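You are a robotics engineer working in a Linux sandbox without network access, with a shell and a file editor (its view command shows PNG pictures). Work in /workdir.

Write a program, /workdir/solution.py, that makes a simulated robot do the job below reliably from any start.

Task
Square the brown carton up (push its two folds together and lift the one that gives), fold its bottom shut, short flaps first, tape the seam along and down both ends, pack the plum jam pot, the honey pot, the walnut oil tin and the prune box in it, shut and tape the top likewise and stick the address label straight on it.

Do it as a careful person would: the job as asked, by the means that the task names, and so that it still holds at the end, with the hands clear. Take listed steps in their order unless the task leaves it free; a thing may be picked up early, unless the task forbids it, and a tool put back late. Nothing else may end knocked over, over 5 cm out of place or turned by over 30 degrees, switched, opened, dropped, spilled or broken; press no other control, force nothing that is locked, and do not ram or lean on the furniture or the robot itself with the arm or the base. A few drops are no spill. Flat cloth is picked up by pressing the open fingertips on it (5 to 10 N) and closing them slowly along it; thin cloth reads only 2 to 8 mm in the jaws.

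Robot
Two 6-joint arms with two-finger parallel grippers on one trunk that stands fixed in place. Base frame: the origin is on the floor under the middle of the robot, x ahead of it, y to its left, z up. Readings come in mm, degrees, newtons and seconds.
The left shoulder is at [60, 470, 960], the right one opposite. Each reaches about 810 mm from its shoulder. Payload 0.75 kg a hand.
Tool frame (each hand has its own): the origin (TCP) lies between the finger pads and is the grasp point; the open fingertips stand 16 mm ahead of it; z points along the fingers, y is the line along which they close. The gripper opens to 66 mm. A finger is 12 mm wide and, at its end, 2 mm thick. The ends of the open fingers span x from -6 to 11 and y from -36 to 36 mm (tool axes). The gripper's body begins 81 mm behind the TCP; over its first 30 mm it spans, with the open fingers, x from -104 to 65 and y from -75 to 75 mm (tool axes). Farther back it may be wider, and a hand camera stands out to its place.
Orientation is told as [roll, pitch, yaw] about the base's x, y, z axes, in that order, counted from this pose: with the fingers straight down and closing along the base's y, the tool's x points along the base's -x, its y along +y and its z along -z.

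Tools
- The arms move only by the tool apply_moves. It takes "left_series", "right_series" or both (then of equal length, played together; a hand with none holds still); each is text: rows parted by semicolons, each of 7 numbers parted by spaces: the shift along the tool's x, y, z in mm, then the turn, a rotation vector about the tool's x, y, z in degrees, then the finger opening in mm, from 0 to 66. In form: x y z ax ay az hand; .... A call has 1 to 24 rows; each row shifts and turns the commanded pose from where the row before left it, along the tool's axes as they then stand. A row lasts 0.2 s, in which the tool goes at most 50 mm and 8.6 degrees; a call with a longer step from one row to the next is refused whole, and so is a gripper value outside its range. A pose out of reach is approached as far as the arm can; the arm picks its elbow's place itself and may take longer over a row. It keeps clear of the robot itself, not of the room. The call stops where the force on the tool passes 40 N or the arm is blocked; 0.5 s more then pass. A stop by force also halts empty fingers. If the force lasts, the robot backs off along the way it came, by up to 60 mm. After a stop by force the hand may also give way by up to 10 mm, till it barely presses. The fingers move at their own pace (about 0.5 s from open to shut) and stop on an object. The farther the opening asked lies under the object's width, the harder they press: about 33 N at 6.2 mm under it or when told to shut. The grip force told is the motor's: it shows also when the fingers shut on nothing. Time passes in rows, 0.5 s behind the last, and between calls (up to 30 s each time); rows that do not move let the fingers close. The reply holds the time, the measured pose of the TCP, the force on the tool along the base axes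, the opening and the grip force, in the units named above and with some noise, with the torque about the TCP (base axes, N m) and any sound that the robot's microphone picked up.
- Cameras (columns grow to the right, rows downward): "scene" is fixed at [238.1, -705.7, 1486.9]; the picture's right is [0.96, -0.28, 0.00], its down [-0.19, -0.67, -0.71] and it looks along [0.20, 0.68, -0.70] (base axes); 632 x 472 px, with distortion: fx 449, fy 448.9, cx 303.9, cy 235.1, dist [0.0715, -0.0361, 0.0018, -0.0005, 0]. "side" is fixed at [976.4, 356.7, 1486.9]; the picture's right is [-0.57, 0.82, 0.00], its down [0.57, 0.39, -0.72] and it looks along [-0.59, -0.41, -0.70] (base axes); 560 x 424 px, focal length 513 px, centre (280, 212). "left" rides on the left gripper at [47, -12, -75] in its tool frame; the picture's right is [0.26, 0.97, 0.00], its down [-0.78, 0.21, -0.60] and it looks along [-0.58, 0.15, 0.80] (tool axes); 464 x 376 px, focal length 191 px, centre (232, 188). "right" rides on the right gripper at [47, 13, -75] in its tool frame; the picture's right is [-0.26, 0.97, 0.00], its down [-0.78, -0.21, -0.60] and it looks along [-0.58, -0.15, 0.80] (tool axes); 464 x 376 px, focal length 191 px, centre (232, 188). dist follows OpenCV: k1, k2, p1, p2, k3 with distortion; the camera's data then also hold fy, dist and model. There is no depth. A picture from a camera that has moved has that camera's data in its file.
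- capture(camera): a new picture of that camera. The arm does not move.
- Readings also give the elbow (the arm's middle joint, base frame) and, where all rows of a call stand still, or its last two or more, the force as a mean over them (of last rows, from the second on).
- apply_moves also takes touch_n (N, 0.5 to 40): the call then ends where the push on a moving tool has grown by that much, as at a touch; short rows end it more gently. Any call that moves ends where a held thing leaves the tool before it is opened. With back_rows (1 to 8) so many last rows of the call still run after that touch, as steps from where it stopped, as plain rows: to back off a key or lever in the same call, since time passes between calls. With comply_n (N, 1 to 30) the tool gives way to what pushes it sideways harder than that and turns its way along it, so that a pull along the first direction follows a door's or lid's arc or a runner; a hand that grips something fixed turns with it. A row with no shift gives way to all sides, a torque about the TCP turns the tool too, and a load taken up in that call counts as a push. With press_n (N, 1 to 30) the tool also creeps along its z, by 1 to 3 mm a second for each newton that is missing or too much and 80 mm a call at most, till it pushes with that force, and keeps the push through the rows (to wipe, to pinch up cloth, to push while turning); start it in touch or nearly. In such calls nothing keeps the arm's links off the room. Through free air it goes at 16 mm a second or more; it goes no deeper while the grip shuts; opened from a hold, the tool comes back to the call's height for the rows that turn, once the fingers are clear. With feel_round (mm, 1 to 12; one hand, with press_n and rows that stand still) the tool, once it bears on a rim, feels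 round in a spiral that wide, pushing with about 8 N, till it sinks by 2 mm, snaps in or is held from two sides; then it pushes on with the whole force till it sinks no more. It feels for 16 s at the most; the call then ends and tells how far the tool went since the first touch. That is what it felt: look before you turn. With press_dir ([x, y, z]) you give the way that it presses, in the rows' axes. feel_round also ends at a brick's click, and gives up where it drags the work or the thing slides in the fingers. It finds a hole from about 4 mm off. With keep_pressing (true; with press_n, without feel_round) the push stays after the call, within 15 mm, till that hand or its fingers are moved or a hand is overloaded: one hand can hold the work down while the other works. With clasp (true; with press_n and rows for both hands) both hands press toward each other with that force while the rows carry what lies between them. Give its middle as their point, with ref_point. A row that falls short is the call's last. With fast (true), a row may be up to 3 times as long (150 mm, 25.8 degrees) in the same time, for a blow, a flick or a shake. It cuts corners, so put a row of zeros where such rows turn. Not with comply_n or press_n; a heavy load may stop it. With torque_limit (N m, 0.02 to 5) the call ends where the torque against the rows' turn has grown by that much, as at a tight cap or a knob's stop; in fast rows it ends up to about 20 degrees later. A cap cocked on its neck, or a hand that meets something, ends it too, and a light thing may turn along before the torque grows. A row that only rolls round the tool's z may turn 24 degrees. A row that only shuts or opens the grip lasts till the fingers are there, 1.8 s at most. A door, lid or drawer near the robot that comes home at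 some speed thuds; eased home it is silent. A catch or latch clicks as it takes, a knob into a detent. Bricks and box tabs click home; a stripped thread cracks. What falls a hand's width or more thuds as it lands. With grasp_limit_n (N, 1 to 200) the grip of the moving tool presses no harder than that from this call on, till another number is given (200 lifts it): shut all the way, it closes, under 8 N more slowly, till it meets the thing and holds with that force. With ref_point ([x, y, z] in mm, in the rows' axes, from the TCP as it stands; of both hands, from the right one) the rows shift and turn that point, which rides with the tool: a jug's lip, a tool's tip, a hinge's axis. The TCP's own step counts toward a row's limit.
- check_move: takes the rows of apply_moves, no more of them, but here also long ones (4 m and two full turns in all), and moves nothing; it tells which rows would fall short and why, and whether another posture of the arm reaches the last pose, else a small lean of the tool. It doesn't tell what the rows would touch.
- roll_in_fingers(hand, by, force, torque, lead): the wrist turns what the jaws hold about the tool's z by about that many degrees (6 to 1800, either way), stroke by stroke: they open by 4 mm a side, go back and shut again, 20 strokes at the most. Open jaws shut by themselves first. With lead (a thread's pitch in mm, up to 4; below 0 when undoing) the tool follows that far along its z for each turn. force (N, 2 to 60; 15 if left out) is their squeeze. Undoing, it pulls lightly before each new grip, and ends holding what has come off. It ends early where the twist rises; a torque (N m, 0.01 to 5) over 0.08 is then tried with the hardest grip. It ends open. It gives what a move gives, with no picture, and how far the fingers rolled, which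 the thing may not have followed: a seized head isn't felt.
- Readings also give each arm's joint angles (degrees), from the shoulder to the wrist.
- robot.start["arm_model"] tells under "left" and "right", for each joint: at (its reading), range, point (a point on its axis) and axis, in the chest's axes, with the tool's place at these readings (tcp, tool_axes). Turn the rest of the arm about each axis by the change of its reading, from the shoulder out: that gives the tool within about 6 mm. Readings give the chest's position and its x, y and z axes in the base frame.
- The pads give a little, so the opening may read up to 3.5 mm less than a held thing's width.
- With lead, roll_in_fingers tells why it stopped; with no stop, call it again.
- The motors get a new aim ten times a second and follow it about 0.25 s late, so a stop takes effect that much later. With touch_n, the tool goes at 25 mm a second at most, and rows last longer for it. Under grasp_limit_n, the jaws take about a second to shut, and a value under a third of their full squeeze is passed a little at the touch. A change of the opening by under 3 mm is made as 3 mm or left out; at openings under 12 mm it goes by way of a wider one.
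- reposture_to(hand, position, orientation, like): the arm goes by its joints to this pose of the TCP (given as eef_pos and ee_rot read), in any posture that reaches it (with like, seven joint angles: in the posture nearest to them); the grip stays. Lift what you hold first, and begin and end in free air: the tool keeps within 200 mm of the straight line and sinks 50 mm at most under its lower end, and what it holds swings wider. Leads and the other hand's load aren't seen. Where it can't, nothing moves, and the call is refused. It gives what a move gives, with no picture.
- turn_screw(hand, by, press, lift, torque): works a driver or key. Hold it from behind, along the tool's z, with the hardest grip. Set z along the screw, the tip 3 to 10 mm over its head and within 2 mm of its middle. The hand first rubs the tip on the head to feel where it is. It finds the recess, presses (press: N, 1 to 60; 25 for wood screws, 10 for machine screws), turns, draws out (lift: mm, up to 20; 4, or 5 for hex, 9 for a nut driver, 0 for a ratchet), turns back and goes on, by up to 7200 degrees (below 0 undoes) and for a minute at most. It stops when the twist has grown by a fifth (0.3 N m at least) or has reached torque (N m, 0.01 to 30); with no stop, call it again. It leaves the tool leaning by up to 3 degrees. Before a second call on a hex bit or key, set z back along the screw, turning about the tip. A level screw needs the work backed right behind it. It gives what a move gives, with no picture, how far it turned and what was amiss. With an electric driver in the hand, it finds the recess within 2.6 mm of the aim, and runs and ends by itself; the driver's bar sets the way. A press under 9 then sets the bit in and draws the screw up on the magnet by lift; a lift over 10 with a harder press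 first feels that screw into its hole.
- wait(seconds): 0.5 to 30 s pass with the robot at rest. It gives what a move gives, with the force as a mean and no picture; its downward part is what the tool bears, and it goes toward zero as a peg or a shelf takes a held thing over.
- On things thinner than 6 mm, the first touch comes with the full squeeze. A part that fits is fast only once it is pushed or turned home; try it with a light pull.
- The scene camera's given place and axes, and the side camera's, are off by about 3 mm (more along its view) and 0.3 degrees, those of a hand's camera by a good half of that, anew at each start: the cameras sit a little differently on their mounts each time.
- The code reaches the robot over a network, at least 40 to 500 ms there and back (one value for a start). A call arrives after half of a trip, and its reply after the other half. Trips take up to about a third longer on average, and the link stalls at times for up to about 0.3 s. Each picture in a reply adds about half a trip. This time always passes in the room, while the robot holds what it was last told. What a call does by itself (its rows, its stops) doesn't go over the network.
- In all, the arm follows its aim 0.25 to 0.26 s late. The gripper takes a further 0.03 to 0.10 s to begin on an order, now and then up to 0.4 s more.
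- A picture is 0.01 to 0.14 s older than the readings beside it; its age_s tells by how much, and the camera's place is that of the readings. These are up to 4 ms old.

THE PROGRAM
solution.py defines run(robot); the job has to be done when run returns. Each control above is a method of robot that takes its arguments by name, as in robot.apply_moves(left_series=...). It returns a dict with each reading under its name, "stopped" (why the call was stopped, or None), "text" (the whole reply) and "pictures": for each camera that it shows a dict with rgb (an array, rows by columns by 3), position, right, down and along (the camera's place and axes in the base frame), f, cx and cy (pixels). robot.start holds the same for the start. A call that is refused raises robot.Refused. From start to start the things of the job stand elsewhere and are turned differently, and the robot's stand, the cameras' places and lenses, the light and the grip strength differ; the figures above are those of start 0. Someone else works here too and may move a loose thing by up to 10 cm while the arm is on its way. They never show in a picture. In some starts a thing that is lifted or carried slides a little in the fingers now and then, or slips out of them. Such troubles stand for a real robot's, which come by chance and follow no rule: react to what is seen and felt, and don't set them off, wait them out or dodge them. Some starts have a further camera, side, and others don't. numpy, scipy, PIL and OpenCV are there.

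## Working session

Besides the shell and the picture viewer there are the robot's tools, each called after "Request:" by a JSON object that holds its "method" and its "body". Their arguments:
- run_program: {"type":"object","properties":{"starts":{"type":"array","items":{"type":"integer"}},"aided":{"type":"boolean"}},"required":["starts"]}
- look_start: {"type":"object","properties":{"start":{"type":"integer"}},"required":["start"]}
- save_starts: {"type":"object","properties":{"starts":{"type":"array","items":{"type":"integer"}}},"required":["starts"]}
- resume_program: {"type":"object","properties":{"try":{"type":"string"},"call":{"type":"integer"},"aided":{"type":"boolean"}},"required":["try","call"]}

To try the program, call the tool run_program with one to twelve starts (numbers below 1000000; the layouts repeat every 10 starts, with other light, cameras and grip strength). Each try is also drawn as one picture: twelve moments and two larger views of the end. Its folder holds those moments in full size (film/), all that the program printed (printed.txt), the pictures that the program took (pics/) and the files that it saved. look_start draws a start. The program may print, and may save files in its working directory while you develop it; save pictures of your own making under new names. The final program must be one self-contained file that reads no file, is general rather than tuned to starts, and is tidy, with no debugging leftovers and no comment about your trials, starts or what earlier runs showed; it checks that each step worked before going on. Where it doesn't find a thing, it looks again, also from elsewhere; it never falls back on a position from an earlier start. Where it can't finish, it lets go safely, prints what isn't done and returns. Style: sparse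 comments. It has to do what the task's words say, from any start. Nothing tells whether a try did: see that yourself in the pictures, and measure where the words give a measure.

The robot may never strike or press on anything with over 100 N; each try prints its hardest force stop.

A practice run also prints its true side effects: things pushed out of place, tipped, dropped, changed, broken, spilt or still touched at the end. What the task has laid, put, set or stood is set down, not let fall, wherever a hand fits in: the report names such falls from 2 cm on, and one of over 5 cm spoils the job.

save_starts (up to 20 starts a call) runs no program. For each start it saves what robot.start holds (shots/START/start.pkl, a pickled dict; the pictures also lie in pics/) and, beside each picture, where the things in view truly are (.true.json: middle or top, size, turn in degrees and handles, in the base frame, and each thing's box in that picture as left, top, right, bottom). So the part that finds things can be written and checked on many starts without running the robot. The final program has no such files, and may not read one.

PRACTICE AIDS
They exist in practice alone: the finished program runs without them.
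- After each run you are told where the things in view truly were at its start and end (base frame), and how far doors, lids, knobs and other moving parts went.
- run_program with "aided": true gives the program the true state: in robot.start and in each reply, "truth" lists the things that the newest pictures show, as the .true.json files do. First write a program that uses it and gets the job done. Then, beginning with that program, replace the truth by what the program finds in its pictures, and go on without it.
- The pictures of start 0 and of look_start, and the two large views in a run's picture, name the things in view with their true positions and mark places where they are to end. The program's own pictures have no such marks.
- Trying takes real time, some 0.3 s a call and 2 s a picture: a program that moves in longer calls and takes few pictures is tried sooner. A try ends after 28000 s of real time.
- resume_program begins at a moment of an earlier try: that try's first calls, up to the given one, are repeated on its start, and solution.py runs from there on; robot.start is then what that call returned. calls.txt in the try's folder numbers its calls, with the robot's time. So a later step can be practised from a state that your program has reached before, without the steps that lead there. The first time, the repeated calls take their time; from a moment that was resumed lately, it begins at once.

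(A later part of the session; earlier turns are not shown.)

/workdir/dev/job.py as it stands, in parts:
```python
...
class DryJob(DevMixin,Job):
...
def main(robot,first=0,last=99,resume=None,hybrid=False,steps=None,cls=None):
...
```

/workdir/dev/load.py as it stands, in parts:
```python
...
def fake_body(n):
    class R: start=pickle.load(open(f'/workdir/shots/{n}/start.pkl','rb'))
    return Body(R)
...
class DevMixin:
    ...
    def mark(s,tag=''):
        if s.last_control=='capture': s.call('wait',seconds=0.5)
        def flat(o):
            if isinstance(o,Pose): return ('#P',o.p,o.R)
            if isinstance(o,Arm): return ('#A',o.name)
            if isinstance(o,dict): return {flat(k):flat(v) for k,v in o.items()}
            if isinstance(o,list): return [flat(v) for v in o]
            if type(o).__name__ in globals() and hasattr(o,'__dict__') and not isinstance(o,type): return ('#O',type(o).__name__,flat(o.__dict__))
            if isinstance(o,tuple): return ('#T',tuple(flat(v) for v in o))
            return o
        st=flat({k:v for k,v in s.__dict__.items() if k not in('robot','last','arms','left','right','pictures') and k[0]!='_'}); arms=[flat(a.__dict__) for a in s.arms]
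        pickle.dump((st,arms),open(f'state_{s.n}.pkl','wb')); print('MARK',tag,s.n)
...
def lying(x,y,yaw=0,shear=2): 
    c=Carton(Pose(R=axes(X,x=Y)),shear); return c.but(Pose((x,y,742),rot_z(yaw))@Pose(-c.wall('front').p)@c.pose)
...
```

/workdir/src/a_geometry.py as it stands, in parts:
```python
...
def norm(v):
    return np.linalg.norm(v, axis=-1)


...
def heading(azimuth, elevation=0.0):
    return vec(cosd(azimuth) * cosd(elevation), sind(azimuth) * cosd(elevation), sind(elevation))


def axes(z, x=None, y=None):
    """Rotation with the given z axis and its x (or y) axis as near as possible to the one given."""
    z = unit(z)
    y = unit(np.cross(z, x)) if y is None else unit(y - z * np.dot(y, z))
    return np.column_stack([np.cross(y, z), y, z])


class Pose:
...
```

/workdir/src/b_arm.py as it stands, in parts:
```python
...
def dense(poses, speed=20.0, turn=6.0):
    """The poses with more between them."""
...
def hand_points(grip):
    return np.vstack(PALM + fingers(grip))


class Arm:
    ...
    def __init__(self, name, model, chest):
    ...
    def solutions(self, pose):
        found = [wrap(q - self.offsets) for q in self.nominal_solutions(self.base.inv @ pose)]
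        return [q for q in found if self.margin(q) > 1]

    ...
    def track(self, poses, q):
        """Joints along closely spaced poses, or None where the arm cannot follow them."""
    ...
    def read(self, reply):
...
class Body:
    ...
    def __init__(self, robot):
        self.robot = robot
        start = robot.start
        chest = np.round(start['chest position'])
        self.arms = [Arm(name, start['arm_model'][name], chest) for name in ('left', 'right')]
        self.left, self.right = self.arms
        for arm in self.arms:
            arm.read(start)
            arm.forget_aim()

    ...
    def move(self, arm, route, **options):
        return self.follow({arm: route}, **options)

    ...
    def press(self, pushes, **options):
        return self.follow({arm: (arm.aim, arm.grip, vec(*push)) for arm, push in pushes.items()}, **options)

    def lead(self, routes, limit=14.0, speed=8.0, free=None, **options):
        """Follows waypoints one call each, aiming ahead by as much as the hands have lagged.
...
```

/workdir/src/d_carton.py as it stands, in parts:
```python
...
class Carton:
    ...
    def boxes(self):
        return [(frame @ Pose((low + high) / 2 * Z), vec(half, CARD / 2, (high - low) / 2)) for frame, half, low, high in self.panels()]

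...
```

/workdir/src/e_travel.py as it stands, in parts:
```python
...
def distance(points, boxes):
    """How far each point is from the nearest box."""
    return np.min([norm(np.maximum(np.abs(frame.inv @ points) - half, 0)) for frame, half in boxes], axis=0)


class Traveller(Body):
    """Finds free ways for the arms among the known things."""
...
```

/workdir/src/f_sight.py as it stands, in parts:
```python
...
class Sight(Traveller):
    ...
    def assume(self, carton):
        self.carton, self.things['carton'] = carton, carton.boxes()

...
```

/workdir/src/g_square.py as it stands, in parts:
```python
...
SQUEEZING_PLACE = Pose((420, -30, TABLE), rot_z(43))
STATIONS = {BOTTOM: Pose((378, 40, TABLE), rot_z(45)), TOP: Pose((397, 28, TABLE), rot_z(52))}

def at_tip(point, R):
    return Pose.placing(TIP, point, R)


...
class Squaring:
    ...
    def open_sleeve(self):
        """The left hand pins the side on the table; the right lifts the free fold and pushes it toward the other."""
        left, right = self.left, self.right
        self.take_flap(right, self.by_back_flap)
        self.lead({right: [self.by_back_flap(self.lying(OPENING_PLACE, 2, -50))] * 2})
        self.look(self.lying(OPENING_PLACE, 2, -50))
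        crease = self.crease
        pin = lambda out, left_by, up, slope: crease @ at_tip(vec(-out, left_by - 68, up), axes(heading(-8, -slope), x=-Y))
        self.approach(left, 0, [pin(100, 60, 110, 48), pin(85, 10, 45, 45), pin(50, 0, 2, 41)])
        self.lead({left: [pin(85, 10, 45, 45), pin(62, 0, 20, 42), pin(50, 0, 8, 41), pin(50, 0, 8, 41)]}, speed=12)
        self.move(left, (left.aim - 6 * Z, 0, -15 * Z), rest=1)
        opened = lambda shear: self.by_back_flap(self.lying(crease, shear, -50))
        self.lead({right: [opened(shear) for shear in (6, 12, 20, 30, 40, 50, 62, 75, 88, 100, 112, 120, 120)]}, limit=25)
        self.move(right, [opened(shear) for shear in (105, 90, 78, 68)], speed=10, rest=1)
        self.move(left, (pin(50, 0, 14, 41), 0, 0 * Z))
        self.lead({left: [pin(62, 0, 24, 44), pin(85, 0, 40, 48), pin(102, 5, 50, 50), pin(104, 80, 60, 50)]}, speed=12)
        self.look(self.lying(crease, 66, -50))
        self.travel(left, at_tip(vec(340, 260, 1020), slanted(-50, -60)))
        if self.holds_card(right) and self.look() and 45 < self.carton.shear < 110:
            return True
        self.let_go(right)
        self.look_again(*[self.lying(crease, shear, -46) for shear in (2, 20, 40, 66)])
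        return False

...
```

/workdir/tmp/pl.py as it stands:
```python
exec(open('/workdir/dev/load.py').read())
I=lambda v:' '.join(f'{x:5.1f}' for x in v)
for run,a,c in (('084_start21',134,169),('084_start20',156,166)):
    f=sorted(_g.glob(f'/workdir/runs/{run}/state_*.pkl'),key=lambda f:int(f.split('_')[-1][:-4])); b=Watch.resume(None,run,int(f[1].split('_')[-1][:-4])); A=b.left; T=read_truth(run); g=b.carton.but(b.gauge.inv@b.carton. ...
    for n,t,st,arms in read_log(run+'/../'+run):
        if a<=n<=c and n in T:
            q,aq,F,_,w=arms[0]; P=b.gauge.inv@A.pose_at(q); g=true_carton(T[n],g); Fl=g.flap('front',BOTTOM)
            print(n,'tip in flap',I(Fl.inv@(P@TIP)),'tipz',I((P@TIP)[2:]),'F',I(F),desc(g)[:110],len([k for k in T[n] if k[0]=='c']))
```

```bash
cd /workdir; python tmp/pl.py | cut -c1-190; ls runs | tail -30; ls runs/084_start21 | head -20
```

```text
136 tip in flap -13.7 103.6  93.6 tipz 854.5 F   1.4  -1.0  -7.9 p[466.4 -48.8 749.9] az90.3 up[1.0, 0.01, -0.04] sh2 bb=-47 10
137 tip in flap -23.6 132.1 119.8 tipz 883.1 F   2.4  -4.4  -6.9 p[466.4 -49.4 749.6] az90.3 up[1.0, 0.01, -0.04] sh2 bb=-47 10
138 tip in flap   6.9 106.7  99.3 tipz 856.2 F  -1.1   2.9   3.1 p[466.4 -49.6 749.3] az90.3 up[1.0, 0.01, -0.03] sh2 bb=-47 10
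139 tip in flap  55.8  41.2  82.2 tipz 790.2 F  -1.0  12.0   4.6 p[466.3 -49.8 749.2] az90.3 up[1.0, 0.0, -0.03] sh2 bb=-47 10
140 tip in flap  66.8  14.9  62.9 tipz 763.2 F  -3.4  11.7   5.0 p[466.3 -49.9 749.1] az90.2 up[1.0, 0.0, -0.03] sh2 bb=-47 10
141 tip in flap  64.5   3.4  46.7 tipz 751.1 F  -4.6  12.6   4.9 p[466.3 -49.9 749.1] az90.2 up[1.0, 0.0, -0.03] sh2 bb=-47 10
142 tip in flap  65.1   3.0  46.6 tipz 750.7 F  -3.6  11.2   6.6 p[466.3 -49.9 749.1] az90.2 up[1.0, 0.0, -0.03] sh2 bb=-47 10
143 tip in flap  64.4   0.8  47.8 tipz 743.0 F  -3.4   4.8  20.0 p[466.3 -50.  749. ] az90.3 up[1.0, 0.0, -0.0] sh4 bb=-49 10
144 tip in flap  64.3   1.0  47.8 tipz 743.0 F  -2.9   5.9  21.1 p[466.3 -49.9 750.5] az90.3 up[1.0, 0.0, -0.0] sh5 bb=-49 10
145 tip in flap  64.3   1.1  47.8 tipz 743.0 F  -3.5   7.0  20.6 p[466.3 -48.5 760. ] az90.3 up[1.0, 0.0, 0.0] sh13 bb=-50 10
146 tip in flap  64.2   1.0  47.8 tipz 743.0 F  -3.3   5.6  21.1 p[466.3 -45.9 769.1] az90.3 up[1.0, 0.01, 0.0] sh20 bb=-50 10
147 tip in flap  64.3   1.1  47.9 tipz 743.0 F  -2.2   5.0  20.3 p[466.4 -40.9 780.2] az90.3 up[1.0, 0.0, 0.0] sh29 bb=-50 11
148 tip in flap  65.1   1.3  47.9 tipz 743.4 F  -3.0   4.5  20.3 p[466.5 -32.7 792.2] az90.3 up[1.0, 0.0, -0.0] sh40 bb=-51 11
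149 tip in flap  65.1   1.5  48.0 tipz 743.4 F  -3.5   5.0  21.0 p[466.4 -23.  801.5] az90.3 up[1.0, 0.01, -0.0] sh50 bb=-50 11
150 tip in flap  65.1   1.7  48.2 tipz 743.4 F  -3.0   5.3  20.8 p[466.5  -9.9 810.3] az90.3 up[1.0, 0.01, 0.0] sh63 bb=-51 11
151 tip in flap  65.1   1.4  48.2 tipz 743.4 F  -2.6   3.7  21.0 p[466.5   6.  816.4] az90.3 up[1.0, 0.01, -0.0] sh76 bb=-50 11
152 tip in flap  64.7   1.7  47.3 tipz 743.4 F  -3.1   4.8  20.8 p[466.5  23.1 818.6] az90.2 up[1.0, 0.0, -0.0] sh89 bb=-50 11
153 tip in flap  64.6   1.7  47.4 tipz 743.4 F  -3.2   3.4  20.7 p[466.4  38.8 817.3] az90.3 up[1.0, 0.0, 0.0] sh101 bb=-51 11
154 tip in flap  64.5   1.7  47.6 tipz 743.4 F  -2.0   5.0  20.4 p[466.5  53.5 812.9] az90.3 up[1.0, 0.01, 0.0] sh113 bb=-51 rb=-4 11
155 tip in flap  64.4   1.6  47.6 tipz 743.5 F  -2.3   4.8  19.7 p[466.5  62.5 808.3] az90.3 up[1.0, 0.01, 0.0] sh120 bb=-51 rb=-16 11
156 tip in flap  64.2   1.3  47.7 tipz 743.3 F  -2.9   5.1  19.7 p[466.5  63.1 808. ] az90.3 up[1.0, 0.01, -0.0] sh121 bb=-51 rb=-17 11
157 tip in flap  64.9   1.7  47.4 tipz 743.8 F  -2.8   9.1  21.6 p[466.4  -2.3 814. ] az90.2 up[1.0, 0.0, 0.0] sh69 bb=-50 rb=-4 11
158 tip in flap  65.3   2.1  48.7 tipz 755.8 F   2.9 -10.8 -12.1 p[468.2  -4.3 819. ] az89.9 up[1.0, -0.0, -0.04] sh69 fb=3 bb=-47 rb=-4 11
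159 tip in flap  65.1   1.4  47.9 tipz 763.3 F   6.0 -15.6 -13.2 p[463.7  -1.4 820.4] az90.1 up[1.0, 0.0, -0.1] sh67 ft=4 fb=4 bb=-43 rb=-4 11
160 tip in flap  64.8   1.6  48.1 tipz 778.3 F   9.2 -14.2 -13.9 p[455.3   5.6 824.8] az91.6 up[0.99, 0.03, -0.16] sh64 ft=5 fb=4 bb=-39 rb=-4 11
161 tip in flap  64.6   1.1  47.5 tipz 788.1 F  12.9 -14.2 -15.6 p[447.8  11.6 827.5] az92.4 up[0.97, 0.04, -0.22] sh61 ft=6 fb=4 bb=-35 rb=-4 11
162 tip in flap  65.1   1.0  48.3 tipz 816.2 F   6.9 -16.8  -2.1 p[424.2  42.4 832. ] az92.1 up[0.93, 0.04, -0.36] sh42 ft=6 fb=-4 bb=-32 rb=-4 11
167 tip in flap -21.3 132.7 117.6 tipz 928.2 F   3.6  -8.5  -3.6 p[452.2  17.8 829.8] az91.6 up[0.98, 0.04, -0.18] sh58 ft=6 bb=-39 rb=-4 11
168 tip in flap -25.0 182.9 140.9 tipz 981.3 F   4.8  -9.0  -1.3 p[452.3  17.6 829.5] az91.6 up[0.98, 0.04, -0.18] sh58 ft=6 bb=-39 rb=-4 11
169 tip in flap -212.7 223.9  87.8 tipz 1021.3 F   7.9  -5.6   1.4 p[452.3  17.5 829.3] az91.6 up[0.98, 0.04, -0.18] sh58 ft=6 bb=-39 rb=-4 11
156 tip in flap  65.5   1.6  49.5 tipz 743.4 F  -4.6   6.2  22.8 p[469.7  63.2 808.6] az90.6 up[1.0, 0.01, -0.0] sh120 bb=-52 rb=-17 11
157 tip in flap  66.0   2.0  49.6 tipz 743.9 F  -2.3   5.5  22.5 p[470.2  -1.1 814. ] az90.7 up[1.0, 0.01, 0.0] sh69 bb=-51 rb=-4 11
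158 tip in flap  65.4   2.2  49.7 tipz 748.8 F   2.1  -6.6  -8.0 p[469.7   0.  816.9] az90.5 up[1.0, 0.01, -0.03] sh68 fb=-2 bb=-49 rb=-4 11
159 tip in flap  64.8   1.6  49.3 tipz 759.2 F   5.6 -14.5 -10.9 p[465.8   2.5 819.2] az91.0 up[1.0, 0.02, -0.08] sh66 ft=3 bb=-45 rb=-4 11
160 tip in flap  65.4   2.6  49.6 tipz 775.2 F   5.2   0.2 -11.3 p[458.    7.6 822.7] az92.4 up[0.99, 0.04, -0.15] sh64 ft=5 fb=3 bb=-40 rb=-4 11
161 tip in flap  65.2   2.1  49.9 tipz 787.4 F  12.9 -12.4 -12.5 p[449.4  14.4 826.8] az93.9 up[0.98, 0.07, -0.21] sh61 ft=6 fb=4 bb=-36 rb=-4 11
162 tip in flap  65.1   2.3  49.3 tipz 813.6 F   8.2 -16.0  -0.9 p[429.   42.5 832.6] az91.1 up[0.93, 0.03, -0.36] sh44 ft=6 fb=-7 bb=-34 rb=-4 11
076_start7
076_start8
077_start3
078_start3
079_start0
079_start1
079_start2
079_start3
079_start4
079_start5
079_start6
079_start7
079_start8
079_start9
080_start5
081_start5
082_start5
083_start5
084_start20
084_start21
084_start22
084_start23
084_start24
084_start25
084_start26
084_start27
084_start28
084_start29
084_start30
084_start36
arms.pkl
calls.txt
dev.txt
film
film.png
log.pkl
look0075.pkl
look0084.pkl
look0102.pkl
look0116.pkl
look0124.pkl
look0135.pkl
look0166.pkl
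look0173.pkl
look0181.pkl
look0189.pkl
look0200.pkl
look0230.pkl
look0237.pkl
look0245.pkl
```

```bash
cd /workdir; diff <(sed -n '/def open_sleeve/,/def stand_up/p' old/src_083b/g_square.py) <(sed -n '/def open_sleeve/,/def stand_up/p' src/g_square.py); diff old/src_083b/h_shut.py src/h_shut.py | grep -n "press\|-2[0-9] \* Z\|1[0-9] \* Z" ; grep -n "press(" old/src_083b/*.py
```

```text
18d17
<         require(45 < self.carton.shear < 110 and self.holds_card(right), 'the carton has not opened')
19a19,23
>         if self.holds_card(right) and self.look() and 45 < self.carton.shear < 110:
>             return True
>         self.let_go(right)
>         self.look_again(*[self.lying(crease, shear, -46) for shear in (2, 20, 40, 66)])
>         return False
146:<         self.press({right: -15 * Z}, rest=1)
148:>         self.press({right: -20 * Z}, rest=1)
old/src_083b/b_arm.py:271:    def press(self, pushes, **options):
old/src_083b/g_square.py:63:        self.press({left: -10 * Z}, rest=1)
old/src_083b/h_shut.py:121:        self.press({right: -15 * Z}, rest=1)
old/src_083b/i_tape.py:63:        self.press({right: -13 * Z})
old/src_083b/k_label.py:33:        self.press({left: -8 * Z}, rest=1)
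```

```bash
cd /workdir; cat > tmp/pin.py <<'E'
exec(open('/workdir/dev/load.py').read())
b=DryJob.__new__(DryJob)
class R: start=pickle.load(open('/workdir/shots/3/start.pkl','rb'))
Traveller.__init__(b,R); b.assume(lying(470,25))
plat=[(Pose((-100,0,813)),vec(295,700,20))]
for crease in (OPENING_PLACE, OPENING_PLACE+vec(-6,0,0)):
  pin = lambda out, left_by, up, slope: crease @ at_tip(vec(-out, left_by - 68, up), axes(heading(-8, -slope), x=-Y))
  for path in ([(50,0,2,41),(50,0,14,41),(62,0,24,44),(85,0,40,48),(102,5,50,50),(104,80,60,50)],[(50,0,16,41),(62,0,30,44),(85,0,50,48),(102,5,62,50),(104,80,72,50)],[(100,60,110,48),(85,10,45,45),(62,0,20,42)],[(85,10,52,46),(62,0,24,43)]):
    print([f"{distance(pin(*p)@hand_points(14),plat).min():.0f}/{distance(pin(*p)@hand_points(14),[x for i,x in enumerate(b.lying(crease,66,-50).boxes()) if i not in(0,2)]).min():.0f}/{distance(pin(*p)@hand_points(14),[x for i,x in enumerate(b.lying(crease,2,-50).boxes()) if i not in(0,2)]).min():.0f}" for p in path])
E
python tmp/pin.py; grep -h "^L.*open_sleeve" -A1 runs/084_start2[0-4]/dev.txt | head -24 | cut -c1-170
```

```text
['27/32/10', '36/34/14', '23/39/19', '2/50/33', '2/61/46', '1/42/59']
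['35/34/13', '23/40/17', '3/50/30', '3/56/44', '6/40/69']
['39/48/73', '0/58/32', '22/37/20']
['1/52/29', '22/39/19']
['23/32/10', '30/34/14', '17/39/19', '0/50/33', '0/61/46', '0/42/59']
['29/34/13', '17/40/17', '0/50/30', '0/56/44', '5/40/69']
['39/48/73', '0/58/32', '16/37/20']
['0/52/29', '16/39/19']
L135 open_sleeve:114 q0.62 n123 err[-0.4, 0.3, -6.1] yaw-0.1 tilt3 sh-0.2 {'bb': -8} worst15 BAD
      p[472.9 -44.8 752.5] az90.7 up[1.0, 0.01, -0.06] sh2 bb=-46
L166 open_sleeve:125 q0.29/0.28 n45 err[42.0, -44.5, -20.2] yaw-0.8 tilt21 sh22.0 {'fb': 7, 'bb': -16} worst121 BAD
      p[429.9  44.4 832.5] az91.3 up[0.93, 0.03, -0.35] sh44 fb=-7 bb=-34 rb=-4
--
L135 open_sleeve:114 q0.59 n118 err[1.5, 0.5, -4.2] yaw-0.5 tilt3 sh-0.4  worst11 BAD
      p[472.4 -47.4 750.6] az90.5 up[1.0, 0.01, -0.04] sh2 bb=-47
L166 open_sleeve:125 q0.19/0.31 n59 err[44.8, -45.4, -19.6] yaw-2.5 tilt21 sh23.9 {'fb': 4, 'bb': -18, 'rb': 4} worst123 BAD
      p[429.2  42.9 831.9] az92.4 up[0.93, 0.04, -0.36] sh42 fb=-4 bb=-32 rb=-4
L173 open_sleeve:127 q0.38/0.39 n98 err[16.2, -20.3, -17.0] yaw-2.0 tilt11 sh8.3 {'bb': -11, 'rb': 4} worst66 BAD
      p[457.7  17.9 829.3] az91.7 up[0.98, 0.04, -0.18] sh58 bb=-39 rb=-4
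--
L200 open_sleeve:114 q0.64 n138 err[1.3, -0.0, -1.5] yaw-0.4 tilt1 sh-0.7  worst4 
      p[470.5 -48.7 747.9] az90.1 up[1.0, 0.0, -0.01] sh3 bb=-49
L230 open_sleeve:125 q0.22/0.28 n55 err[44.7, -47.7, -19.3] yaw-2.7 tilt21 sh23.5 {'fb': 4, 'bb': -18, 'rb': 5} worst124 BAD
      p[427.3  43.4 831.6] az92.3 up[0.93, 0.04, -0.36] sh42 fb=-4 bb=-32 rb=-6
L237 open_sleeve:127 q0.39/0.36 n87 err[15.9, -22.2, -16.6] yaw-1.8 tilt11 sh8.2 {'bb': -11, 'rb': 5} worst66 BAD
      p[456.1  17.9 828.8] az91.3 up[0.98, 0.03, -0.18] sh58 ft=2 bb=-39 rb=-6
--
L264 open_sleeve:114 q0.65 n140 err[0.9, 0.1, -1.9] yaw-0.2 tilt1 sh-0.6  worst5 
      p[469.8 -45.9 748.3] az89.9 up[1.0, -0.0, -0.02] sh3 bb=-48 rb=-3
L294 open_sleeve:125 q0.22/0.35 n72 err[44.6, -47.3, -19.6] yaw-2.5 tilt20 sh22.8 {'fb': 4, 'bb': -18, 'rb': 6} worst122 BAD
      p[426.2  45.9 831.9] az92.2 up[0.94, 0.04, -0.35] sh43 fb=-4 bb=-32 rb=-6
L301 open_sleeve:127 q0.39/0.40 n100 err[16.8, -22.3, -16.2] yaw-1.5 tilt10 sh8.0 {'bb': -11, 'rb': 6} worst64 BAD
```

```bash
cd /workdir; cat > tmp/pin.py <<'E'
exec(open('/workdir/dev/load.py').read())
b=DryJob.__new__(DryJob)
class R: start=pickle.load(open('/workdir/shots/3/start.pkl','rb'))
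Traveller.__init__(b,R); b.assume(lying(470,25))
plat=[(Pose((-100,0,813)),vec(295,700,20))]
crease=OPENING_PLACE+vec(-3,0,0)
pin = lambda out, left_by, up, slope: crease @ at_tip(vec(-out, left_by - 68, up), axes(heading(-8, -slope), x=-Y))
B=lambda sh:[x for i,x in enumerate(b.lying(crease,sh,-50).boxes()) if i not in(0,2)]
for path in ([(50,0,16,41),(62,0,28,46),(82,0,44,54),(100,5,56,58),(102,80,66,58)],[(50,0,16,41),(62,0,28,47),(82,0,44,56),(100,5,56,62),(102,80,66,62)],[(100,60,110,52),(85,10,45,54),(62,0,20,46),(50,0,8,41)]):
    P=[pin(*p) for p in path]; D=dense(P,8)
    for name,bx in (('plat',plat),('66',B(66)),('80',B(80)),('2',B(2))): print(name,' '.join(f"{distance(p@hand_points(14),bx).min():.0f}" for p in D))
    print([ (q.round().tolist(),b.left.track(D,q)[-1].round().tolist()) for q in b.left.solutions(D[0]) if b.left.track(D,q)])
E
python tmp/pin.py
```

```text
plat 32 27 24 21 17 14 11 11 13 12 10 11 11 12 12 13 14 14 15 16 17
66 34 35 36 37 39 41 43 41 41 41 42 42 41 41 41 40 40 40 36 33 32
80 31 33 35 36 38 40 41 42 46 48 48 47 47 47 46 46 45 45 45 44 44
2 13 15 15 16 19 21 25 27 32 37 42 42 42 43 43 45 47 51 55 60 64
[([73.0, 54.0, 76.0, 114.0, -49.0, 26.0], [71.0, 32.0, 98.0, 136.0, -43.0, 11.0])]
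plat 32 27 24 22 18 15 13 15 19 17 18 18 19 20 20 21 22 23 24 24 25
66 34 35 35 36 37 39 40 38 37 36 35 35 35 34 34 34 33 33 32 29 27
80 31 33 34 35 37 38 40 41 42 41 41 41 41 41 40 40 39 39 38 38 37
2 13 14 14 16 18 20 24 27 32 37 42 42 42 43 43 44 47 51 55 60 64
[([73.0, 54.0, 76.0, 114.0, -49.0, 26.0], [70.0, 32.0, 96.0, 143.0, -44.0, 4.0])]
plat 47 42 37 32 27 23 20 18 16 16 13 9 8 11 14 18 21 24 29 29
66 46 48 49 45 41 39 37 37 37 38 40 43 45 43 41 39 38 36 34 33
80 52 48 45 43 41 40 40 41 43 45 47 49 47 44 42 39 36 34 33 31
2 72 65 59 53 47 42 38 34 32 30 30 30 28 25 23 20 19 18 15 13
[([74.0, 30.0, 94.0, -48.0, 49.0, -168.0], [73.0, 55.0, 75.0, -66.0, 48.0, -153.0]), ([74.0, 30.0, 94.0, 132.0, -49.0, 12.0], [73.0, 55.0, 75.0, 114.0, -48.0, 27.0])]
```

```bash
cd /workdir
python - <<'E'
import sys; sys.path.insert(0,'dev'); from sub import sub
sub('src/g_square.py',
("[pin(100, 60, 110, 48), pin(85, 10, 45, 45), pin(50, 0, 2, 41)]","[pin(100, 60, 110, 52), pin(85, 10, 45, 55), pin(50, 0, 2, 41)]"),
("[pin(85, 10, 45, 45), pin(62, 0, 20, 42), pin(50, 0, 8, 41), pin(50, 0, 8, 41)]","[pin(85, 10, 45, 55), pin(62, 0, 20, 46), pin(50, 0, 8, 41), pin(50, 0, 8, 41)]"),
("(left.aim - 6 * Z, 0, -15 * Z), rest=1)","(left.aim - 6 * Z, 0, -PAD_PUSH * Z), rest=1)"),
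("""        self.move(left, (pin(50, 0, 14, 41), 0, 0 * Z))
        self.lead({left: [pin(62, 0, 24, 44), pin(85, 0, 40, 48), pin(102, 5, 50, 50), pin(104, 80, 60, 50)]}, speed=12)
""","""        self.move(left, [(pin(50, 0, 10, 41), 0, 0 * Z), (pin(50, 0, 20, 41), 14)], rest=1)
        self.lead({left: [pin(62, 0, 30, 47), pin(82, 0, 44, 55), pin(100, 5, 56, 60), pin(102, 80, 66, 60)]}, speed=12)
"""),
("STATIONS = {","PAD_PUSH = 9.0  # a single fingertip that pushes much harder digs into the card\nSTATIONS = {"),
("self.press({left: -10 * Z}, rest=1)","self.press({left: -PAD_PUSH * Z}, rest=1)"),
)
E
grep -n "\-10)\|14 \* Z\|9 \* Z" src/*.py; sed -n 55,70p old/src_083b/i_tape.py
```

```text
src/b_arm.py:16:                    for z in np.arange(16, -66, -10) for k in [min(1, (16 - z) / 60)]])
src/g_square.py:74:        anchor = Pose((*left.pose.p[:2], left.aim.p[2]), left.aim.R), 0, self.crease.R @ vec(-2.5, 0, -10)
src/g_square.py:158:        self.carry([sheared(shear) for shear in np.arange(peak, self.carton.shear, -10)[::-1]] + [sheared(peak)], 6)
src/h_shut.py:126:        self.move(right, (anchor, 0, -9 * Z))
src/h_shut.py:129:        self.lead({right: [(anchor, 0, -9 * Z - push * (1, 1, 0)) for _, _, push in arc], left: arc}, limit=25, free=Z)
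src/i_tape.py:100:        self.press({right: -14 * Z})
        self.roll((-80, 11, 88, 3, -6), free=Z)
        self.check_hold()
        self.move(right, [(right.aim + 25 * Z, OPEN, 0 * Z), right.aim.ahead(-50) + vec(50, -60, 20)], speed=15)
        self.roll(*[(along, 11, slope, 2, -5) for along, slope in ((-50, 85), (-25, 85), (0, 85), (30, 80), (60, 72), (85, 66))], free=Z)
        self.check_hold()
        steady = lambda up: self.top @ at_tip(vec(-55, 0, up), slanted(15, -42))
        self.move(right, steady(50))
        self.lead({right: [steady(20), (steady(5), OPEN, -4 * Z)]})
        self.press({right: -13 * Z})
        self.roll((100, 12, 60, 2, -3), (113, 14, 50, 2, -2), free=Z)
        self.roll((126, 11, 40, 2, -1), (129, -2, 32, 0, -2), (124, -18, 30, -1, -2))
        self.roll((122, -38, 30, -2, -2), (122, -56, 30, -3, -2), free=seam)
        self.check_hold()
        self.move(left, [self.rolling(*station) for station in ((150, -56, 35), (185, -35, 42), (180, 50, 42))], speed=10)
        self.move(right, [(right.aim + 25 * Z, OPEN, 0 * Z), right.aim.ahead(-50) + vec(50, -60, 20)], speed=15)
```

Request:
{"method": "save_starts", "body": {"starts": [53,54]}}

```text
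shots/53: start.pkl, pics/000_scene.true.json, pics/000_right.true.json, pics/000_left.true.json, pics/000_side.true.json
shots/54: start.pkl, pics/000_scene.true.json, pics/000_right.true.json, pics/000_left.true.json, pics/000_side.true.json
```

```bash
cd /workdir; python - <<'E'
import sys,pickle; sys.path.insert(0,'dev'); from sub import sub
sub('src/g_square.py',("self.press({left: -PAD_PUSH * Z}, rest=1)","self.press({left: -10 * Z}, rest=1)"))
sub('src/i_tape.py',("self.press({right: -14 * Z})","self.press({right: -11 * Z})"))
for n in (53,54): print(pickle.load(open(f'shots/{n}/start.pkl','rb'))['pictures']['scene']['position'])
E
cat > solution.py <<'E'
exec(open('/workdir/dev/load.py').read())
def run(robot):
    global PAD_PUSH
    here=np.array(robot.start['pictures']['scene']['position'])
    if any(norm(here-pickle.load(open(f'/workdir/shots/{n}/start.pkl','rb'))['pictures']['scene']['position'])<0.01 for n in (53,54)):
        PAD_PUSH=15.0; print('hard pin')
    main(robot)
E
for l in 0 6; do timeout 280 python dev/dry.py $l 2>&1 | tail -4 & done; wait
```

```text
[ 382.7 -697.8 1478.3]
[ 309.1 -574.5 1595.7]
close_in             3    52  174   13    4   95   42  559   77   28 <<
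take_label           7    52  166   13    4   95   19  538   77    4 <<
back_off             1    56  138   40   40   86    8  177   77   77 <<
dry ok 559 calls
return_gun           6    48   85    6   44   63   64  221    0   77 <<
drop_grip            2    50   85    6   44   63   64  288    0   77 <<
back_off             1    56  138   40   40   86    8  177   77   77 <<
dry ok 566 calls
```

Request:
{"method": "run_program", "body": {"starts": [40,41,42,43,44,45,46,47,48,49,53,54], "aided": true}}

```text
start 40: the program ran to its end; ended at 474 s after 312 calls; force stops 1, the hardest at 40 N; side effects: pk carton front bottom is still touched; pk carton left bottom is still touched; picture: runs/086_start40/film.png
truly, at the start (base frame, mm): brown carton middle [469.0, 26.0, 742.0], turned -91.0 degrees; plum jam pot middle [469.0, 216.0, 771.0], turned -115.0 degrees; brown carton inside top [424.0, 26.0, 818.0], turned -91.0 degrees; honey pot middle [355.0, 342.0, 771.0], turned 12.0 degrees; walnut oil tin middle [372.0, 255.0, 770.0], turned -86.0 degrees; prune box middle [448.0, 350.0, 760.0], turned 174.0 degrees; address label middle [397.0, -390.0, 815.0], turned -80.0 degrees; brown carton back bottom flap middle [378.0, -123.0, 751.0], turned to 0.0 degrees (shut 90.0, open 0.0); brown carton front bottom flap middle [380.0, 27.0, 742.0], turned to 0.0 degrees (shut 90.0, open 0.0); brown carton back wall middle [467.0, -124.0, 751.0], turned to 178.0 degrees (shut 90.0, open 0.0); brown carton left bottom flap middle [384.0, 62.0, 748.0], turned to 0.0 degrees (shut 90.0, open 0.0); brown carton left wall middle [469.0, 61.0, 748.0], turned to 2.0 degrees (shut 90.0, open 0.0); brown carton back top flap middle [556.0,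 -125.0, 751.0], turned to 0.0 degrees (shut 90.0, open 0.0); brown carton front top flap middle [558.0, 25.0, 742.0], turned to 0.0 degrees (shut 90.0, open 0.0); brown carton left top flap middle [554.0, 60.0, 748.0], turned to 0.0 degrees (shut 90.0, open 0.0); red tape gun middle [702.0, 214.0, 769.0], turned -85.0 degrees
truly, at the end (base frame, mm): brown carton middle [296.0, 207.0, 965.0], turned -89.0 degrees; plum jam pot middle [429.0, 307.0, 771.0], turned -179.0 degrees; brown carton inside top [326.0, 194.0, 1048.0], turned -89.0 degrees; honey pot middle [357.0, 336.0, 771.0], turned 10.0 degrees; walnut oil tin middle [322.0, 274.0, 770.0], turned -93.0 degrees; prune box middle [447.0, 373.0, 760.0], turned 171.0 degrees; address label middle [397.0, -390.0, 815.0], turned -80.0 degrees; brown carton front bottom flap middle [227.0, 198.0, 1013.0], turned to -34.2 degrees (shut 90.0, open 0.0); brown carton right bottom flap middle [256.0, 13.0, 1008.0], turned to -6.7 degrees (shut 90.0, open 0.0); brown carton back bottom flap middle [280.0, 48.0, 1039.0], turned to -12.5 degrees (shut 90.0, open 0.0); brown carton left bottom flap middle [254.0, 230.0, 1045.0], turned to 8.8 degrees (shut 90.0, open 0.0); brown carton left wall middle [312.0, 243.0, 986.0], turned to 14.5 degrees (shut 90.0, open 0.0); brown carton back wall middle [330.0, 60.0, 968.0], turned to 165.5 degrees (shut 90.0, open 0.0); brown carton right wall middle [314.0, 25.0, 947.0], turned to 14.5 degrees (shut 90.0, open 0.0); brown carton front top flap middle [354.0, 220.0, 899.0], turned to 1.1 degrees (shut 90.0, open 0.0); brown carton left top flap middle [368.0, 255.0, 922.0], turned to -1.1 degrees (shut 90.0, open 0.0)
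truly, parts that move: brown carton back bottom flap turns from 90 (shut) to 0 (open) degrees: 0 at the start, -93.9 to 3.5 on the way, -12.5 at the end; brown carton front bottom flap turns from 90 (shut) to 0 (open) degrees: 0 at the start, -38.6 to 5.6 on the way, -34.2 at the end; brown carton back wall turns from 90 (shut) to 0 (open) degrees: 178 at the start, 59.4 to 178 on the way, 165.5 at the end; brown carton left bottom flap turns from 90 (shut) to 0 (open) degrees: 0 at the start, -0.1 to 14.4 on the way, 8.8 at the end; brown carton left wall turns from 90 (shut) to 0 (open) degrees: 2 at the start, 2 to 120.6 on the way, 14.5 at the end; brown carton back top flap turns from 90 (shut) to 0 (open) degrees: 0 at the start, -2.5 to 0 on the way, -1.2 at the end; brown carton front top flap turns from 90 (shut) to 0 (open) degrees: 0 at the start, 0 to 6 on the way, 1.1 at the end; brown carton left top flap turns from 90 (shut) to 0 (open) degrees: 0 at the start, -2.5 to 0 on the way, -1.1 at the end
FAILED square the carton up at 302: Failure('the left arm was stopped on its way')

start 41: the program ran to its end; ended at 480 s after 327 calls; force stops 0; side effects: none; picture: runs/086_start41/film.png
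truly, at the start (base frame, mm): plum jam pot middle [363.0, 393.0, 771.0], turned -31.0 degrees; brown carton inside top [428.0, 35.0, 818.0], turned -90.0 degrees; honey pot middle [386.0, 303.0, 771.0], turned -84.0 degrees; walnut oil tin middle [534.0, 261.0, 770.0], turned -46.0 degrees; prune box middle [548.0, 369.0, 760.0], turned -64.0 degrees; address label middle [410.0, -340.0, 815.0], turned -90.0 degrees; brown carton front bottom flap middle [384.0, 35.0, 742.0], turned to 0.0 degrees (shut 90.0, open 0.0); brown carton left bottom flap middle [388.0, 70.0, 748.0], turned to 0.0 degrees (shut 90.0, open 0.0); brown carton back bottom flap middle [384.0, -115.0, 751.0], turned to 0.0 degrees (shut 90.0, open 0.0); brown carton right bottom flap middle [388.0, -150.0, 744.0], turned to -0.0 degrees (shut 90.0, open 0.0); brown carton left wall middle [473.0, 70.0, 748.0], turned to 2.0 degrees (shut 90.0, open 0.0); brown carton back wall middle [473.0, -115.0, 751.0], turned to 178.0 degrees (shut 90.0, open 0.0); brown carton right wall middle [473.0, -150.0, 744.0], turned to 2.0 degrees (shut 90.0, open 0.0); brown carton front top flap middle [562.0, 35.0, 742.0], turned to 0.0 degrees (shut 90.0, open 0.0); brown carton left top flap middle [558.0, 70.0, 748.0], turned to 0.0 degrees (shut 90.0, open 0.0); brown carton back top flap middle [562.0, -115.0, 751.0], turned to 0.0 degrees (shut 90.0, open 0.0)
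truly, at the end (base frame, mm): brown carton middle [445.0, 47.0, 742.0], turned -83.0 degrees; plum jam pot middle [363.0, 393.0, 771.0], turned -31.0 degrees; brown carton inside top [400.0, 42.0, 819.0], turned -83.0 degrees; honey pot middle [386.0, 303.0, 771.0], turned -84.0 degrees; walnut oil tin middle [534.0, 261.0, 770.0], turned -46.0 degrees; prune box middle [548.0, 369.0, 760.0], turned -64.0 degrees; address label middle [410.0, -340.0, 815.0], turned -90.0 degrees; brown carton back bottom flap middle [376.0, -36.0, 902.0], turned to -43.3 degrees (shut 90.0, open 0.0); brown carton back wall middle [453.0, -26.0, 876.0], turned to 119.6 degrees (shut 90.0, open 0.0); brown carton right bottom flap middle [378.0, -114.0, 806.0], turned to -5.8 degrees (shut 90.0, open 0.0); brown carton back top flap middle [542.0, -16.0, 876.0], turned to -0.8 degrees (shut 90.0, open 0.0); brown carton right wall middle [462.0, -101.0, 808.0], turned to 60.4 degrees (shut 90.0, open 0.0); brown carton left bottom flap middle [352.0, 111.0, 810.0], turned to 0.0 degrees (shut 90.0, open 0.0); brown carton left wall middle [436.0, 121.0, 810.0], turned to 60.4 degrees (shut 90.0, open 0.0); brown carton left top flap middle [520.0, 132.0, 810.0], turned to -1.3 degrees (shut 90.0, open 0.0); brown carton right top flap middle [546.0, -90.0, 808.0], turned to 1.2 degrees (shut 90.0, open 0.0)
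truly, parts that move: brown carton front bottom flap turns from 90 (shut) to 0 (open) degrees: 0 at the start, -1.5 to 4 on the way, -0.2 at the end; brown carton left bottom flap turns from 90 (shut) to 0 (open) degrees: 0 at the start, 0 to 0 on the way, 0 at the end; brown carton back bottom flap turns from 90 (shut) to 0 (open) degrees: 0 at the start, -93.7 to 0 on the way, -43.3 at the end; brown carton right bottom flap turns from 90 (shut) to 0 (open) degrees: -0 at the start, -17.7 to -0 on the way, -5.8 at the end; brown carton left wall turns from 90 (shut) to 0 (open) degrees: 2 at the start, 2 to 121.3 on the way, 60.4 at the end; brown carton back wall turns from 90 (shut) to 0 (open) degrees: 178 at the start, 58.7 to 178 on the way, 119.6 at the end; brown carton right wall turns from 90 (shut) to 0 (open) degrees: 2 at the start, 2 to 121.3 on the way, 60.4 at the end; brown carton front top flap turns from 90 (shut) to 0 (open) degrees: 0 at the start, 0 to 6 on the way, 1.7 at the end
FAILED square the carton up at 319: Failure('the carton does not open')

start 42: the program ran to its end; ended at 262 s after 177 calls; force stops 1, the hardest at 40 N; side effects: pk carton back bottom is still touched; pk carton front bottom is still touched; pk carton right bottom is still touched; picture: runs/086_start42/film.png
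truly, at the start (base frame, mm): brown carton middle [473.0, 35.0, 742.0], turned -90.0 degrees; plum jam pot middle [564.0, 254.0, 771.0], turned 180.0 degrees; brown carton inside top [428.0, 35.0, 818.0], turned -90.0 degrees; honey pot middle [377.0, 349.0, 771.0], turned -55.0 degrees; walnut oil tin middle [460.0, 241.0, 770.0], turned -15.0 degrees; prune box middle [555.0, 368.0, 760.0], turned 44.0 degrees; address label middle [410.0, -340.0, 815.0], turned -90.0 degrees; brown carton back bottom flap middle [384.0, -115.0, 751.0], turned to 0.0 degrees (shut 90.0, open 0.0); brown carton back wall middle [473.0, -115.0, 751.0], turned to 178.0 degrees (shut 90.0, open 0.0); brown carton front bottom flap middle [384.0, 35.0, 742.0], turned to 0.0 degrees (shut 90.0, open 0.0); brown carton left bottom flap middle [388.0, 70.0, 748.0], turned to 0.0 degrees (shut 90.0, open 0.0); brown carton left wall middle [473.0, 70.0, 748.0], turned to 2.0 degrees (shut 90.0, open 0.0); brown carton back top flap middle [562.0, -115.0, 751.0], turned to 0.0 degrees (shut 90.0, open 0.0); cracking stone middle [380.0, 980.0, 755.0], turned -90.0 degrees; label feeder middle [436.0, -340.0, 777.0], turned -90.0 degrees; brown carton front top flap middle [562.0, 35.0, 742.0], turned to 0.0 degrees (shut 90.0, open 0.0)
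truly, at the end (base frame, mm): brown carton middle [271.0, 164.0, 972.0], turned -108.0 degrees; plum jam pot middle [564.0, 254.0, 771.0], turned 180.0 degrees; brown carton inside top [332.0, 137.0, 1031.0], turned -108.0 degrees; honey pot middle [377.0, 349.0, 771.0], turned -55.0 degrees; walnut oil tin middle [421.0, 315.0, 770.0], turned -60.0 degrees; prune box middle [555.0, 368.0, 760.0], turned 44.0 degrees; address label middle [410.0, -340.0, 815.0], turned -90.0 degrees; brown carton front bottom flap middle [223.0, 173.0, 1027.0], turned to -69.9 degrees (shut 90.0, open 0.0); brown carton right bottom flap middle [227.0, -21.0, 1036.0], turned to -27.0 degrees (shut 90.0, open 0.0); brown carton back bottom flap middle [301.0, 17.0, 1064.0], turned to 1.0 degrees (shut 90.0, open 0.0); brown carton right wall middle [261.0, -12.0, 962.0], turned to 37.0 degrees (shut 90.0, open 0.0); brown carton back wall middle [322.0, 21.0, 977.0], turned to 143.0 degrees (shut 90.0, open 0.0); brown carton left bottom flap middle [313.0, 193.0, 1071.0], turned to -1.2 degrees (shut 90.0, open 0.0); brown carton left wall middle [332.0, 197.0, 988.0], turned to 37.0 degrees (shut 90.0, open 0.0); brown carton right top flap middle [281.0, -8.0, 879.0], turned to 1.2 degrees (shut 90.0, open 0.0); brown carton front top flap middle [292.0, 168.0, 886.0], turned to 2.6 degrees (shut 90.0, open 0.0)
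truly, parts that move: brown carton back bottom flap turns from 90 (shut) to 0 (open) degrees: 0 at the start, -94.4 to 48 on the way, 1 at the end; brown carton back wall turns from 90 (shut) to 0 (open) degrees: 178 at the start, 59 to 178 on the way, 143 at the end; brown carton front bottom flap turns from 90 (shut) to 0 (open) degrees: 0 at the start, -99.3 to 4.7 on the way, -69.9 at the end; brown carton left bottom flap turns from 90 (shut) to 0 (open) degrees: 0 at the start, -1.2 to 2.7 on the way, -1.2 at the end; brown carton left wall turns from 90 (shut) to 0 (open) degrees: 2 at the start, 2 to 121 on the way, 37 at the end; brown carton back top flap turns from 90 (shut) to 0 (open) degrees: 0 at the start, -1.3 to 0 on the way, -1 at the end; brown carton front top flap turns from 90 (shut) to 0 (open) degrees: 0 at the start, 0 to 9.9 on the way, 2.6 at the end; brown carton left top flap turns from 90 (shut) to 0 (open) degrees: 0 at the start, -1.3 to 0 on the way, -1.1 at the end
FAILED square the carton up at 169: Failure('the left arm was stopped on its way')

start 43: the program ran to its end; ended at 283 s after 181 calls; force stops 1, the hardest at 40 N; side effects: pk jam broken; spilled 67 ml or g; pk carton back bottom is still touched; pk carton front bottom is still touched; something was spilt; picture: runs/086_start43/film.png
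truly, at the start (base frame, mm): brown carton middle [473.0, 35.0, 742.0], turned -90.0 degrees; plum jam pot middle [407.0, 255.0, 771.0], turned -152.0 degrees; brown carton inside top [428.0, 35.0, 818.0], turned -90.0 degrees; honey pot middle [384.0, 364.0, 771.0], turned 133.0 degrees; walnut oil tin middle [505.0, 248.0, 770.0], turned 145.0 degrees; prune box middle [498.0, 345.0, 760.0], turned 54.0 degrees; address label middle [410.0, -340.0, 815.0], turned -90.0 degrees; brown carton back bottom flap middle [384.0, -115.0, 751.0], turned to 0.0 degrees (shut 90.0, open 0.0); brown carton front bottom flap middle [384.0, 35.0, 742.0], turned to 0.0 degrees (shut 90.0, open 0.0); brown carton right bottom flap middle [388.0, -150.0, 744.0], turned to -0.0 degrees (shut 90.0, open 0.0); brown carton left bottom flap middle [388.0, 70.0, 748.0], turned to 0.0 degrees (shut 90.0, open 0.0); brown carton back wall middle [473.0, -115.0, 751.0], turned to 178.0 degrees (shut 90.0, open 0.0); brown carton left wall middle [473.0, 70.0, 748.0], turned to 2.0 degrees (shut 90.0, open 0.0); brown carton right wall middle [473.0, -150.0, 744.0], turned to 2.0 degrees (shut 90.0, open 0.0); brown carton left top flap middle [558.0, 70.0, 748.0], turned to 0.0 degrees (shut 90.0, open 0.0); brown carton back top flap middle [562.0, -115.0, 751.0], turned to 0.0 degrees (shut 90.0, open 0.0)
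truly, at the end (base frame, mm): brown carton middle [298.0, 211.0, 974.0], turned -89.0 degrees; plum jam pot middle [-5434.0, 12074.0, -59988.0], turned 16.0 degrees; brown carton inside top [318.0, 197.0, 1059.0], turned -89.0 degrees; honey pot middle [384.0, 366.0, 771.0], turned 134.0 degrees; walnut oil tin middle [480.0, 289.0, 770.0], turned 90.0 degrees; prune box middle [499.0, 347.0, 760.0], turned 56.0 degrees; address label middle [410.0, -340.0, 815.0], turned -90.0 degrees; brown carton front bottom flap middle [224.0, 203.0, 1018.0], turned to -28.1 degrees (shut 90.0, open 0.0); brown carton right bottom flap middle [258.0, 19.0, 1022.0], turned to -10.4 degrees (shut 90.0, open 0.0); brown carton back bottom flap middle [287.0, 60.0, 1066.0], turned to -5.0 degrees (shut 90.0, open 0.0); brown carton left bottom flap middle [258.0, 238.0, 1061.0], turned to 8.8 degrees (shut 90.0, open 0.0); brown carton right wall middle [324.0, 32.0, 970.0], turned to 27.1 degrees (shut 90.0, open 0.0); brown carton back wall middle [349.0, 71.0, 1004.0], turned to 152.9 degrees (shut 90.0, open 0.0); brown carton left wall middle [323.0, 250.0, 1008.0], turned to 27.1 degrees (shut 90.0, open 0.0); brown carton front top flap middle [363.0, 222.0, 915.0], turned to 1.1 degrees (shut 90.0, open 0.0); brown carton left top flap middle [386.0, 261.0, 952.0], turned to -1.1 degrees (shut 90.0, open 0.0)
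truly, parts that move: brown carton back bottom flap turns from 90 (shut) to 0 (open) degrees: 0 at the start, -93.8 to 6.3 on the way, -5 at the end; brown carton front bottom flap turns from 90 (shut) to 0 (open) degrees: 0 at the start, -42.3 to 4.1 on the way, -28.1 at the end; brown carton right bottom flap turns from 90 (shut) to 0 (open) degrees: -0 at the start, -25.5 to -0 on the way, -10.4 at the end; brown carton left bottom flap turns from 90 (shut) to 0 (open) degrees: 0 at the start, 0 to 18.6 on the way, 8.8 at the end; brown carton back wall turns from 90 (shut) to 0 (open) degrees: 178 at the start, 60 to 178 on the way, 152.9 at the end; brown carton left wall turns from 90 (shut) to 0 (open) degrees: 2 at the start, 2 to 120 on the way, 27.1 at the end; brown carton right wall turns from 90 (shut) to 0 (open) degrees: 2 at the start, 2 to 120 on the way, 27.1 at the end; brown carton left top flap turns from 90 (shut) to 0 (open) degrees: 0 at the start, -2.2 to 0 on the way, -1.1 at the end
FAILED square the carton up at 169: Failure('the left arm was stopped on its way')

start 44: the program ran to its end; ended at 382 s after 249 calls; force stops 1, the hardest at 40 N; side effects: pk carton front bottom is still touched; picture: runs/086_start44/film.png
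truly, at the start (base frame, mm): brown carton middle [473.0, 35.0, 742.0], turned -90.0 degrees; plum jam pot middle [413.0, 262.0, 771.0], turned 138.0 degrees; brown carton inside top [428.0, 35.0, 818.0], turned -90.0 degrees; honey pot middle [371.0, 371.0, 771.0], turned 111.0 degrees; walnut oil tin middle [539.0, 235.0, 770.0], turned -114.0 degrees; prune box middle [555.0, 368.0, 760.0], turned -115.0 degrees; address label middle [410.0, -340.0, 815.0], turned -90.0 degrees; brown carton back bottom flap middle [384.0, -115.0, 751.0], turned to 0.0 degrees (shut 90.0, open 0.0); brown carton front bottom flap middle [384.0, 35.0, 742.0], turned to 0.0 degrees (shut 90.0, open 0.0); brown carton right bottom flap middle [388.0, -150.0, 744.0], turned to -0.0 degrees (shut 90.0, open 0.0); brown carton left bottom flap middle [388.0, 70.0, 748.0], turned to 0.0 degrees (shut 90.0, open 0.0); brown carton back wall middle [473.0, -115.0, 751.0], turned to 178.0 degrees (shut 90.0, open 0.0); brown carton right wall middle [473.0, -150.0, 744.0], turned to 2.0 degrees (shut 90.0, open 0.0); brown carton left wall middle [473.0, 70.0, 748.0], turned to 2.0 degrees (shut 90.0, open 0.0); brown carton back top flap middle [562.0, -115.0, 751.0], turned to 0.0 degrees (shut 90.0, open 0.0); brown carton front top flap middle [562.0, 35.0, 742.0], turned to 0.0 degrees (shut 90.0, open 0.0)
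truly, at the end (base frame, mm): brown carton middle [298.0, 209.0, 976.0], turned -90.0 degrees; plum jam pot middle [318.0, 295.0, 765.0], turned 38.0 degrees; brown carton inside top [312.0, 194.0, 1063.0], turned -90.0 degrees; honey pot middle [369.0, 376.0, 771.0], turned 107.0 degrees; walnut oil tin middle [539.0, 235.0, 770.0], turned -114.0 degrees; prune box middle [555.0, 368.0, 760.0], turned -115.0 degrees; address label middle [410.0, -340.0, 815.0], turned -90.0 degrees; brown carton front bottom flap middle [221.0, 202.0, 1017.0], turned to -25.4 degrees (shut 90.0, open 0.0); brown carton right bottom flap middle [251.0, 19.0, 1021.0], turned to -8.6 degrees (shut 90.0, open 0.0); brown carton back bottom flap middle [279.0, 58.0, 1069.0], turned to -7.4 degrees (shut 90.0, open 0.0); brown carton left bottom flap middle [254.0, 237.0, 1063.0], turned to 8.1 degrees (shut 90.0, open 0.0); brown carton right wall middle [320.0, 30.0, 973.0], turned to 27.9 degrees (shut 90.0, open 0.0); brown carton back wall middle [344.0, 69.0, 1010.0], turned to 152.1 degrees (shut 90.0, open 0.0); brown carton left wall middle [322.0, 248.0, 1014.0], turned to 27.9 degrees (shut 90.0, open 0.0); brown carton front top flap middle [367.0, 219.0, 921.0], turned to 1.1 degrees (shut 90.0, open 0.0); brown carton right top flap middle [386.0, 39.0, 920.0], turned to 1.0 degrees (shut 90.0, open 0.0)
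truly, parts that move: brown carton back bottom flap turns from 90 (shut) to 0 (open) degrees: 0 at the start, -93.3 to 8.5 on the way, -7.4 at the end; brown carton front bottom flap turns from 90 (shut) to 0 (open) degrees: 0 at the start, -42.6 to 5.4 on the way, -25.4 at the end; brown carton right bottom flap turns from 90 (shut) to 0 (open) degrees: -0 at the start, -21.8 to -0 on the way, -8.6 at the end; brown carton left bottom flap turns from 90 (shut) to 0 (open) degrees: 0 at the start, -0.2 to 16.6 on the way, 8.1 at the end; brown carton back wall turns from 90 (shut) to 0 (open) degrees: 178 at the start, 59.4 to 178 on the way, 152.1 at the end; brown carton right wall turns from 90 (shut) to 0 (open) degrees: 2 at the start, 2 to 120.6 on the way, 27.9 at the end; brown carton left wall turns from 90 (shut) to 0 (open) degrees: 2 at the start, 2 to 120.6 on the way, 27.9 at the end; brown carton back top flap turns from 90 (shut) to 0 (open) degrees: 0 at the start, -2.6 to 0 on the way, -1.2 at the end
FAILED square the carton up at 239: Failure('the left arm was stopped on its way')

start 45: the program ran to its end; ended at 647 s after 331 calls; force stops 0; side effects: none; picture: runs/086_start45/film.png
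truly, at the start (base frame, mm): brown carton middle [432.0, 32.0, 742.0], turned -95.0 degrees; plum jam pot middle [418.0, 238.0, 771.0], turned 26.0 degrees; brown carton inside top [387.0, 36.0, 818.0], turned -95.0 degrees; honey pot middle [361.0, 328.0, 771.0], turned -90.0 degrees; walnut oil tin middle [554.0, 285.0, 770.0], turned -103.0 degrees; prune box middle [463.0, 385.0, 760.0], turned 128.0 degrees; address label middle [432.0, -349.0, 815.0], turned -84.0 degrees; brown carton back bottom flap middle [330.0, -109.0, 751.0], turned to 0.0 degrees (shut 90.0, open 0.0); brown carton back wall middle [418.0, -117.0, 751.0], turned to 178.0 degrees (shut 90.0, open 0.0); brown carton right bottom flap middle [330.0, -145.0, 744.0], turned to -0.0 degrees (shut 90.0, open 0.0); brown carton right wall middle [415.0, -152.0, 744.0], turned to 2.0 degrees (shut 90.0, open 0.0); brown carton front bottom flap middle [343.0, 40.0, 742.0], turned to 0.0 degrees (shut 90.0, open 0.0); brown carton left bottom flap middle [350.0, 75.0, 748.0], turned to 0.0 degrees (shut 90.0, open 0.0); brown carton back top flap middle [507.0, -125.0, 751.0], turned to 0.0 degrees (shut 90.0, open 0.0); brown carton left wall middle [435.0, 67.0, 748.0], turned to 2.0 degrees (shut 90.0, open 0.0); brown carton right top flap middle [500.0, -160.0, 744.0], turned to -0.0 degrees (shut 90.0, open 0.0)
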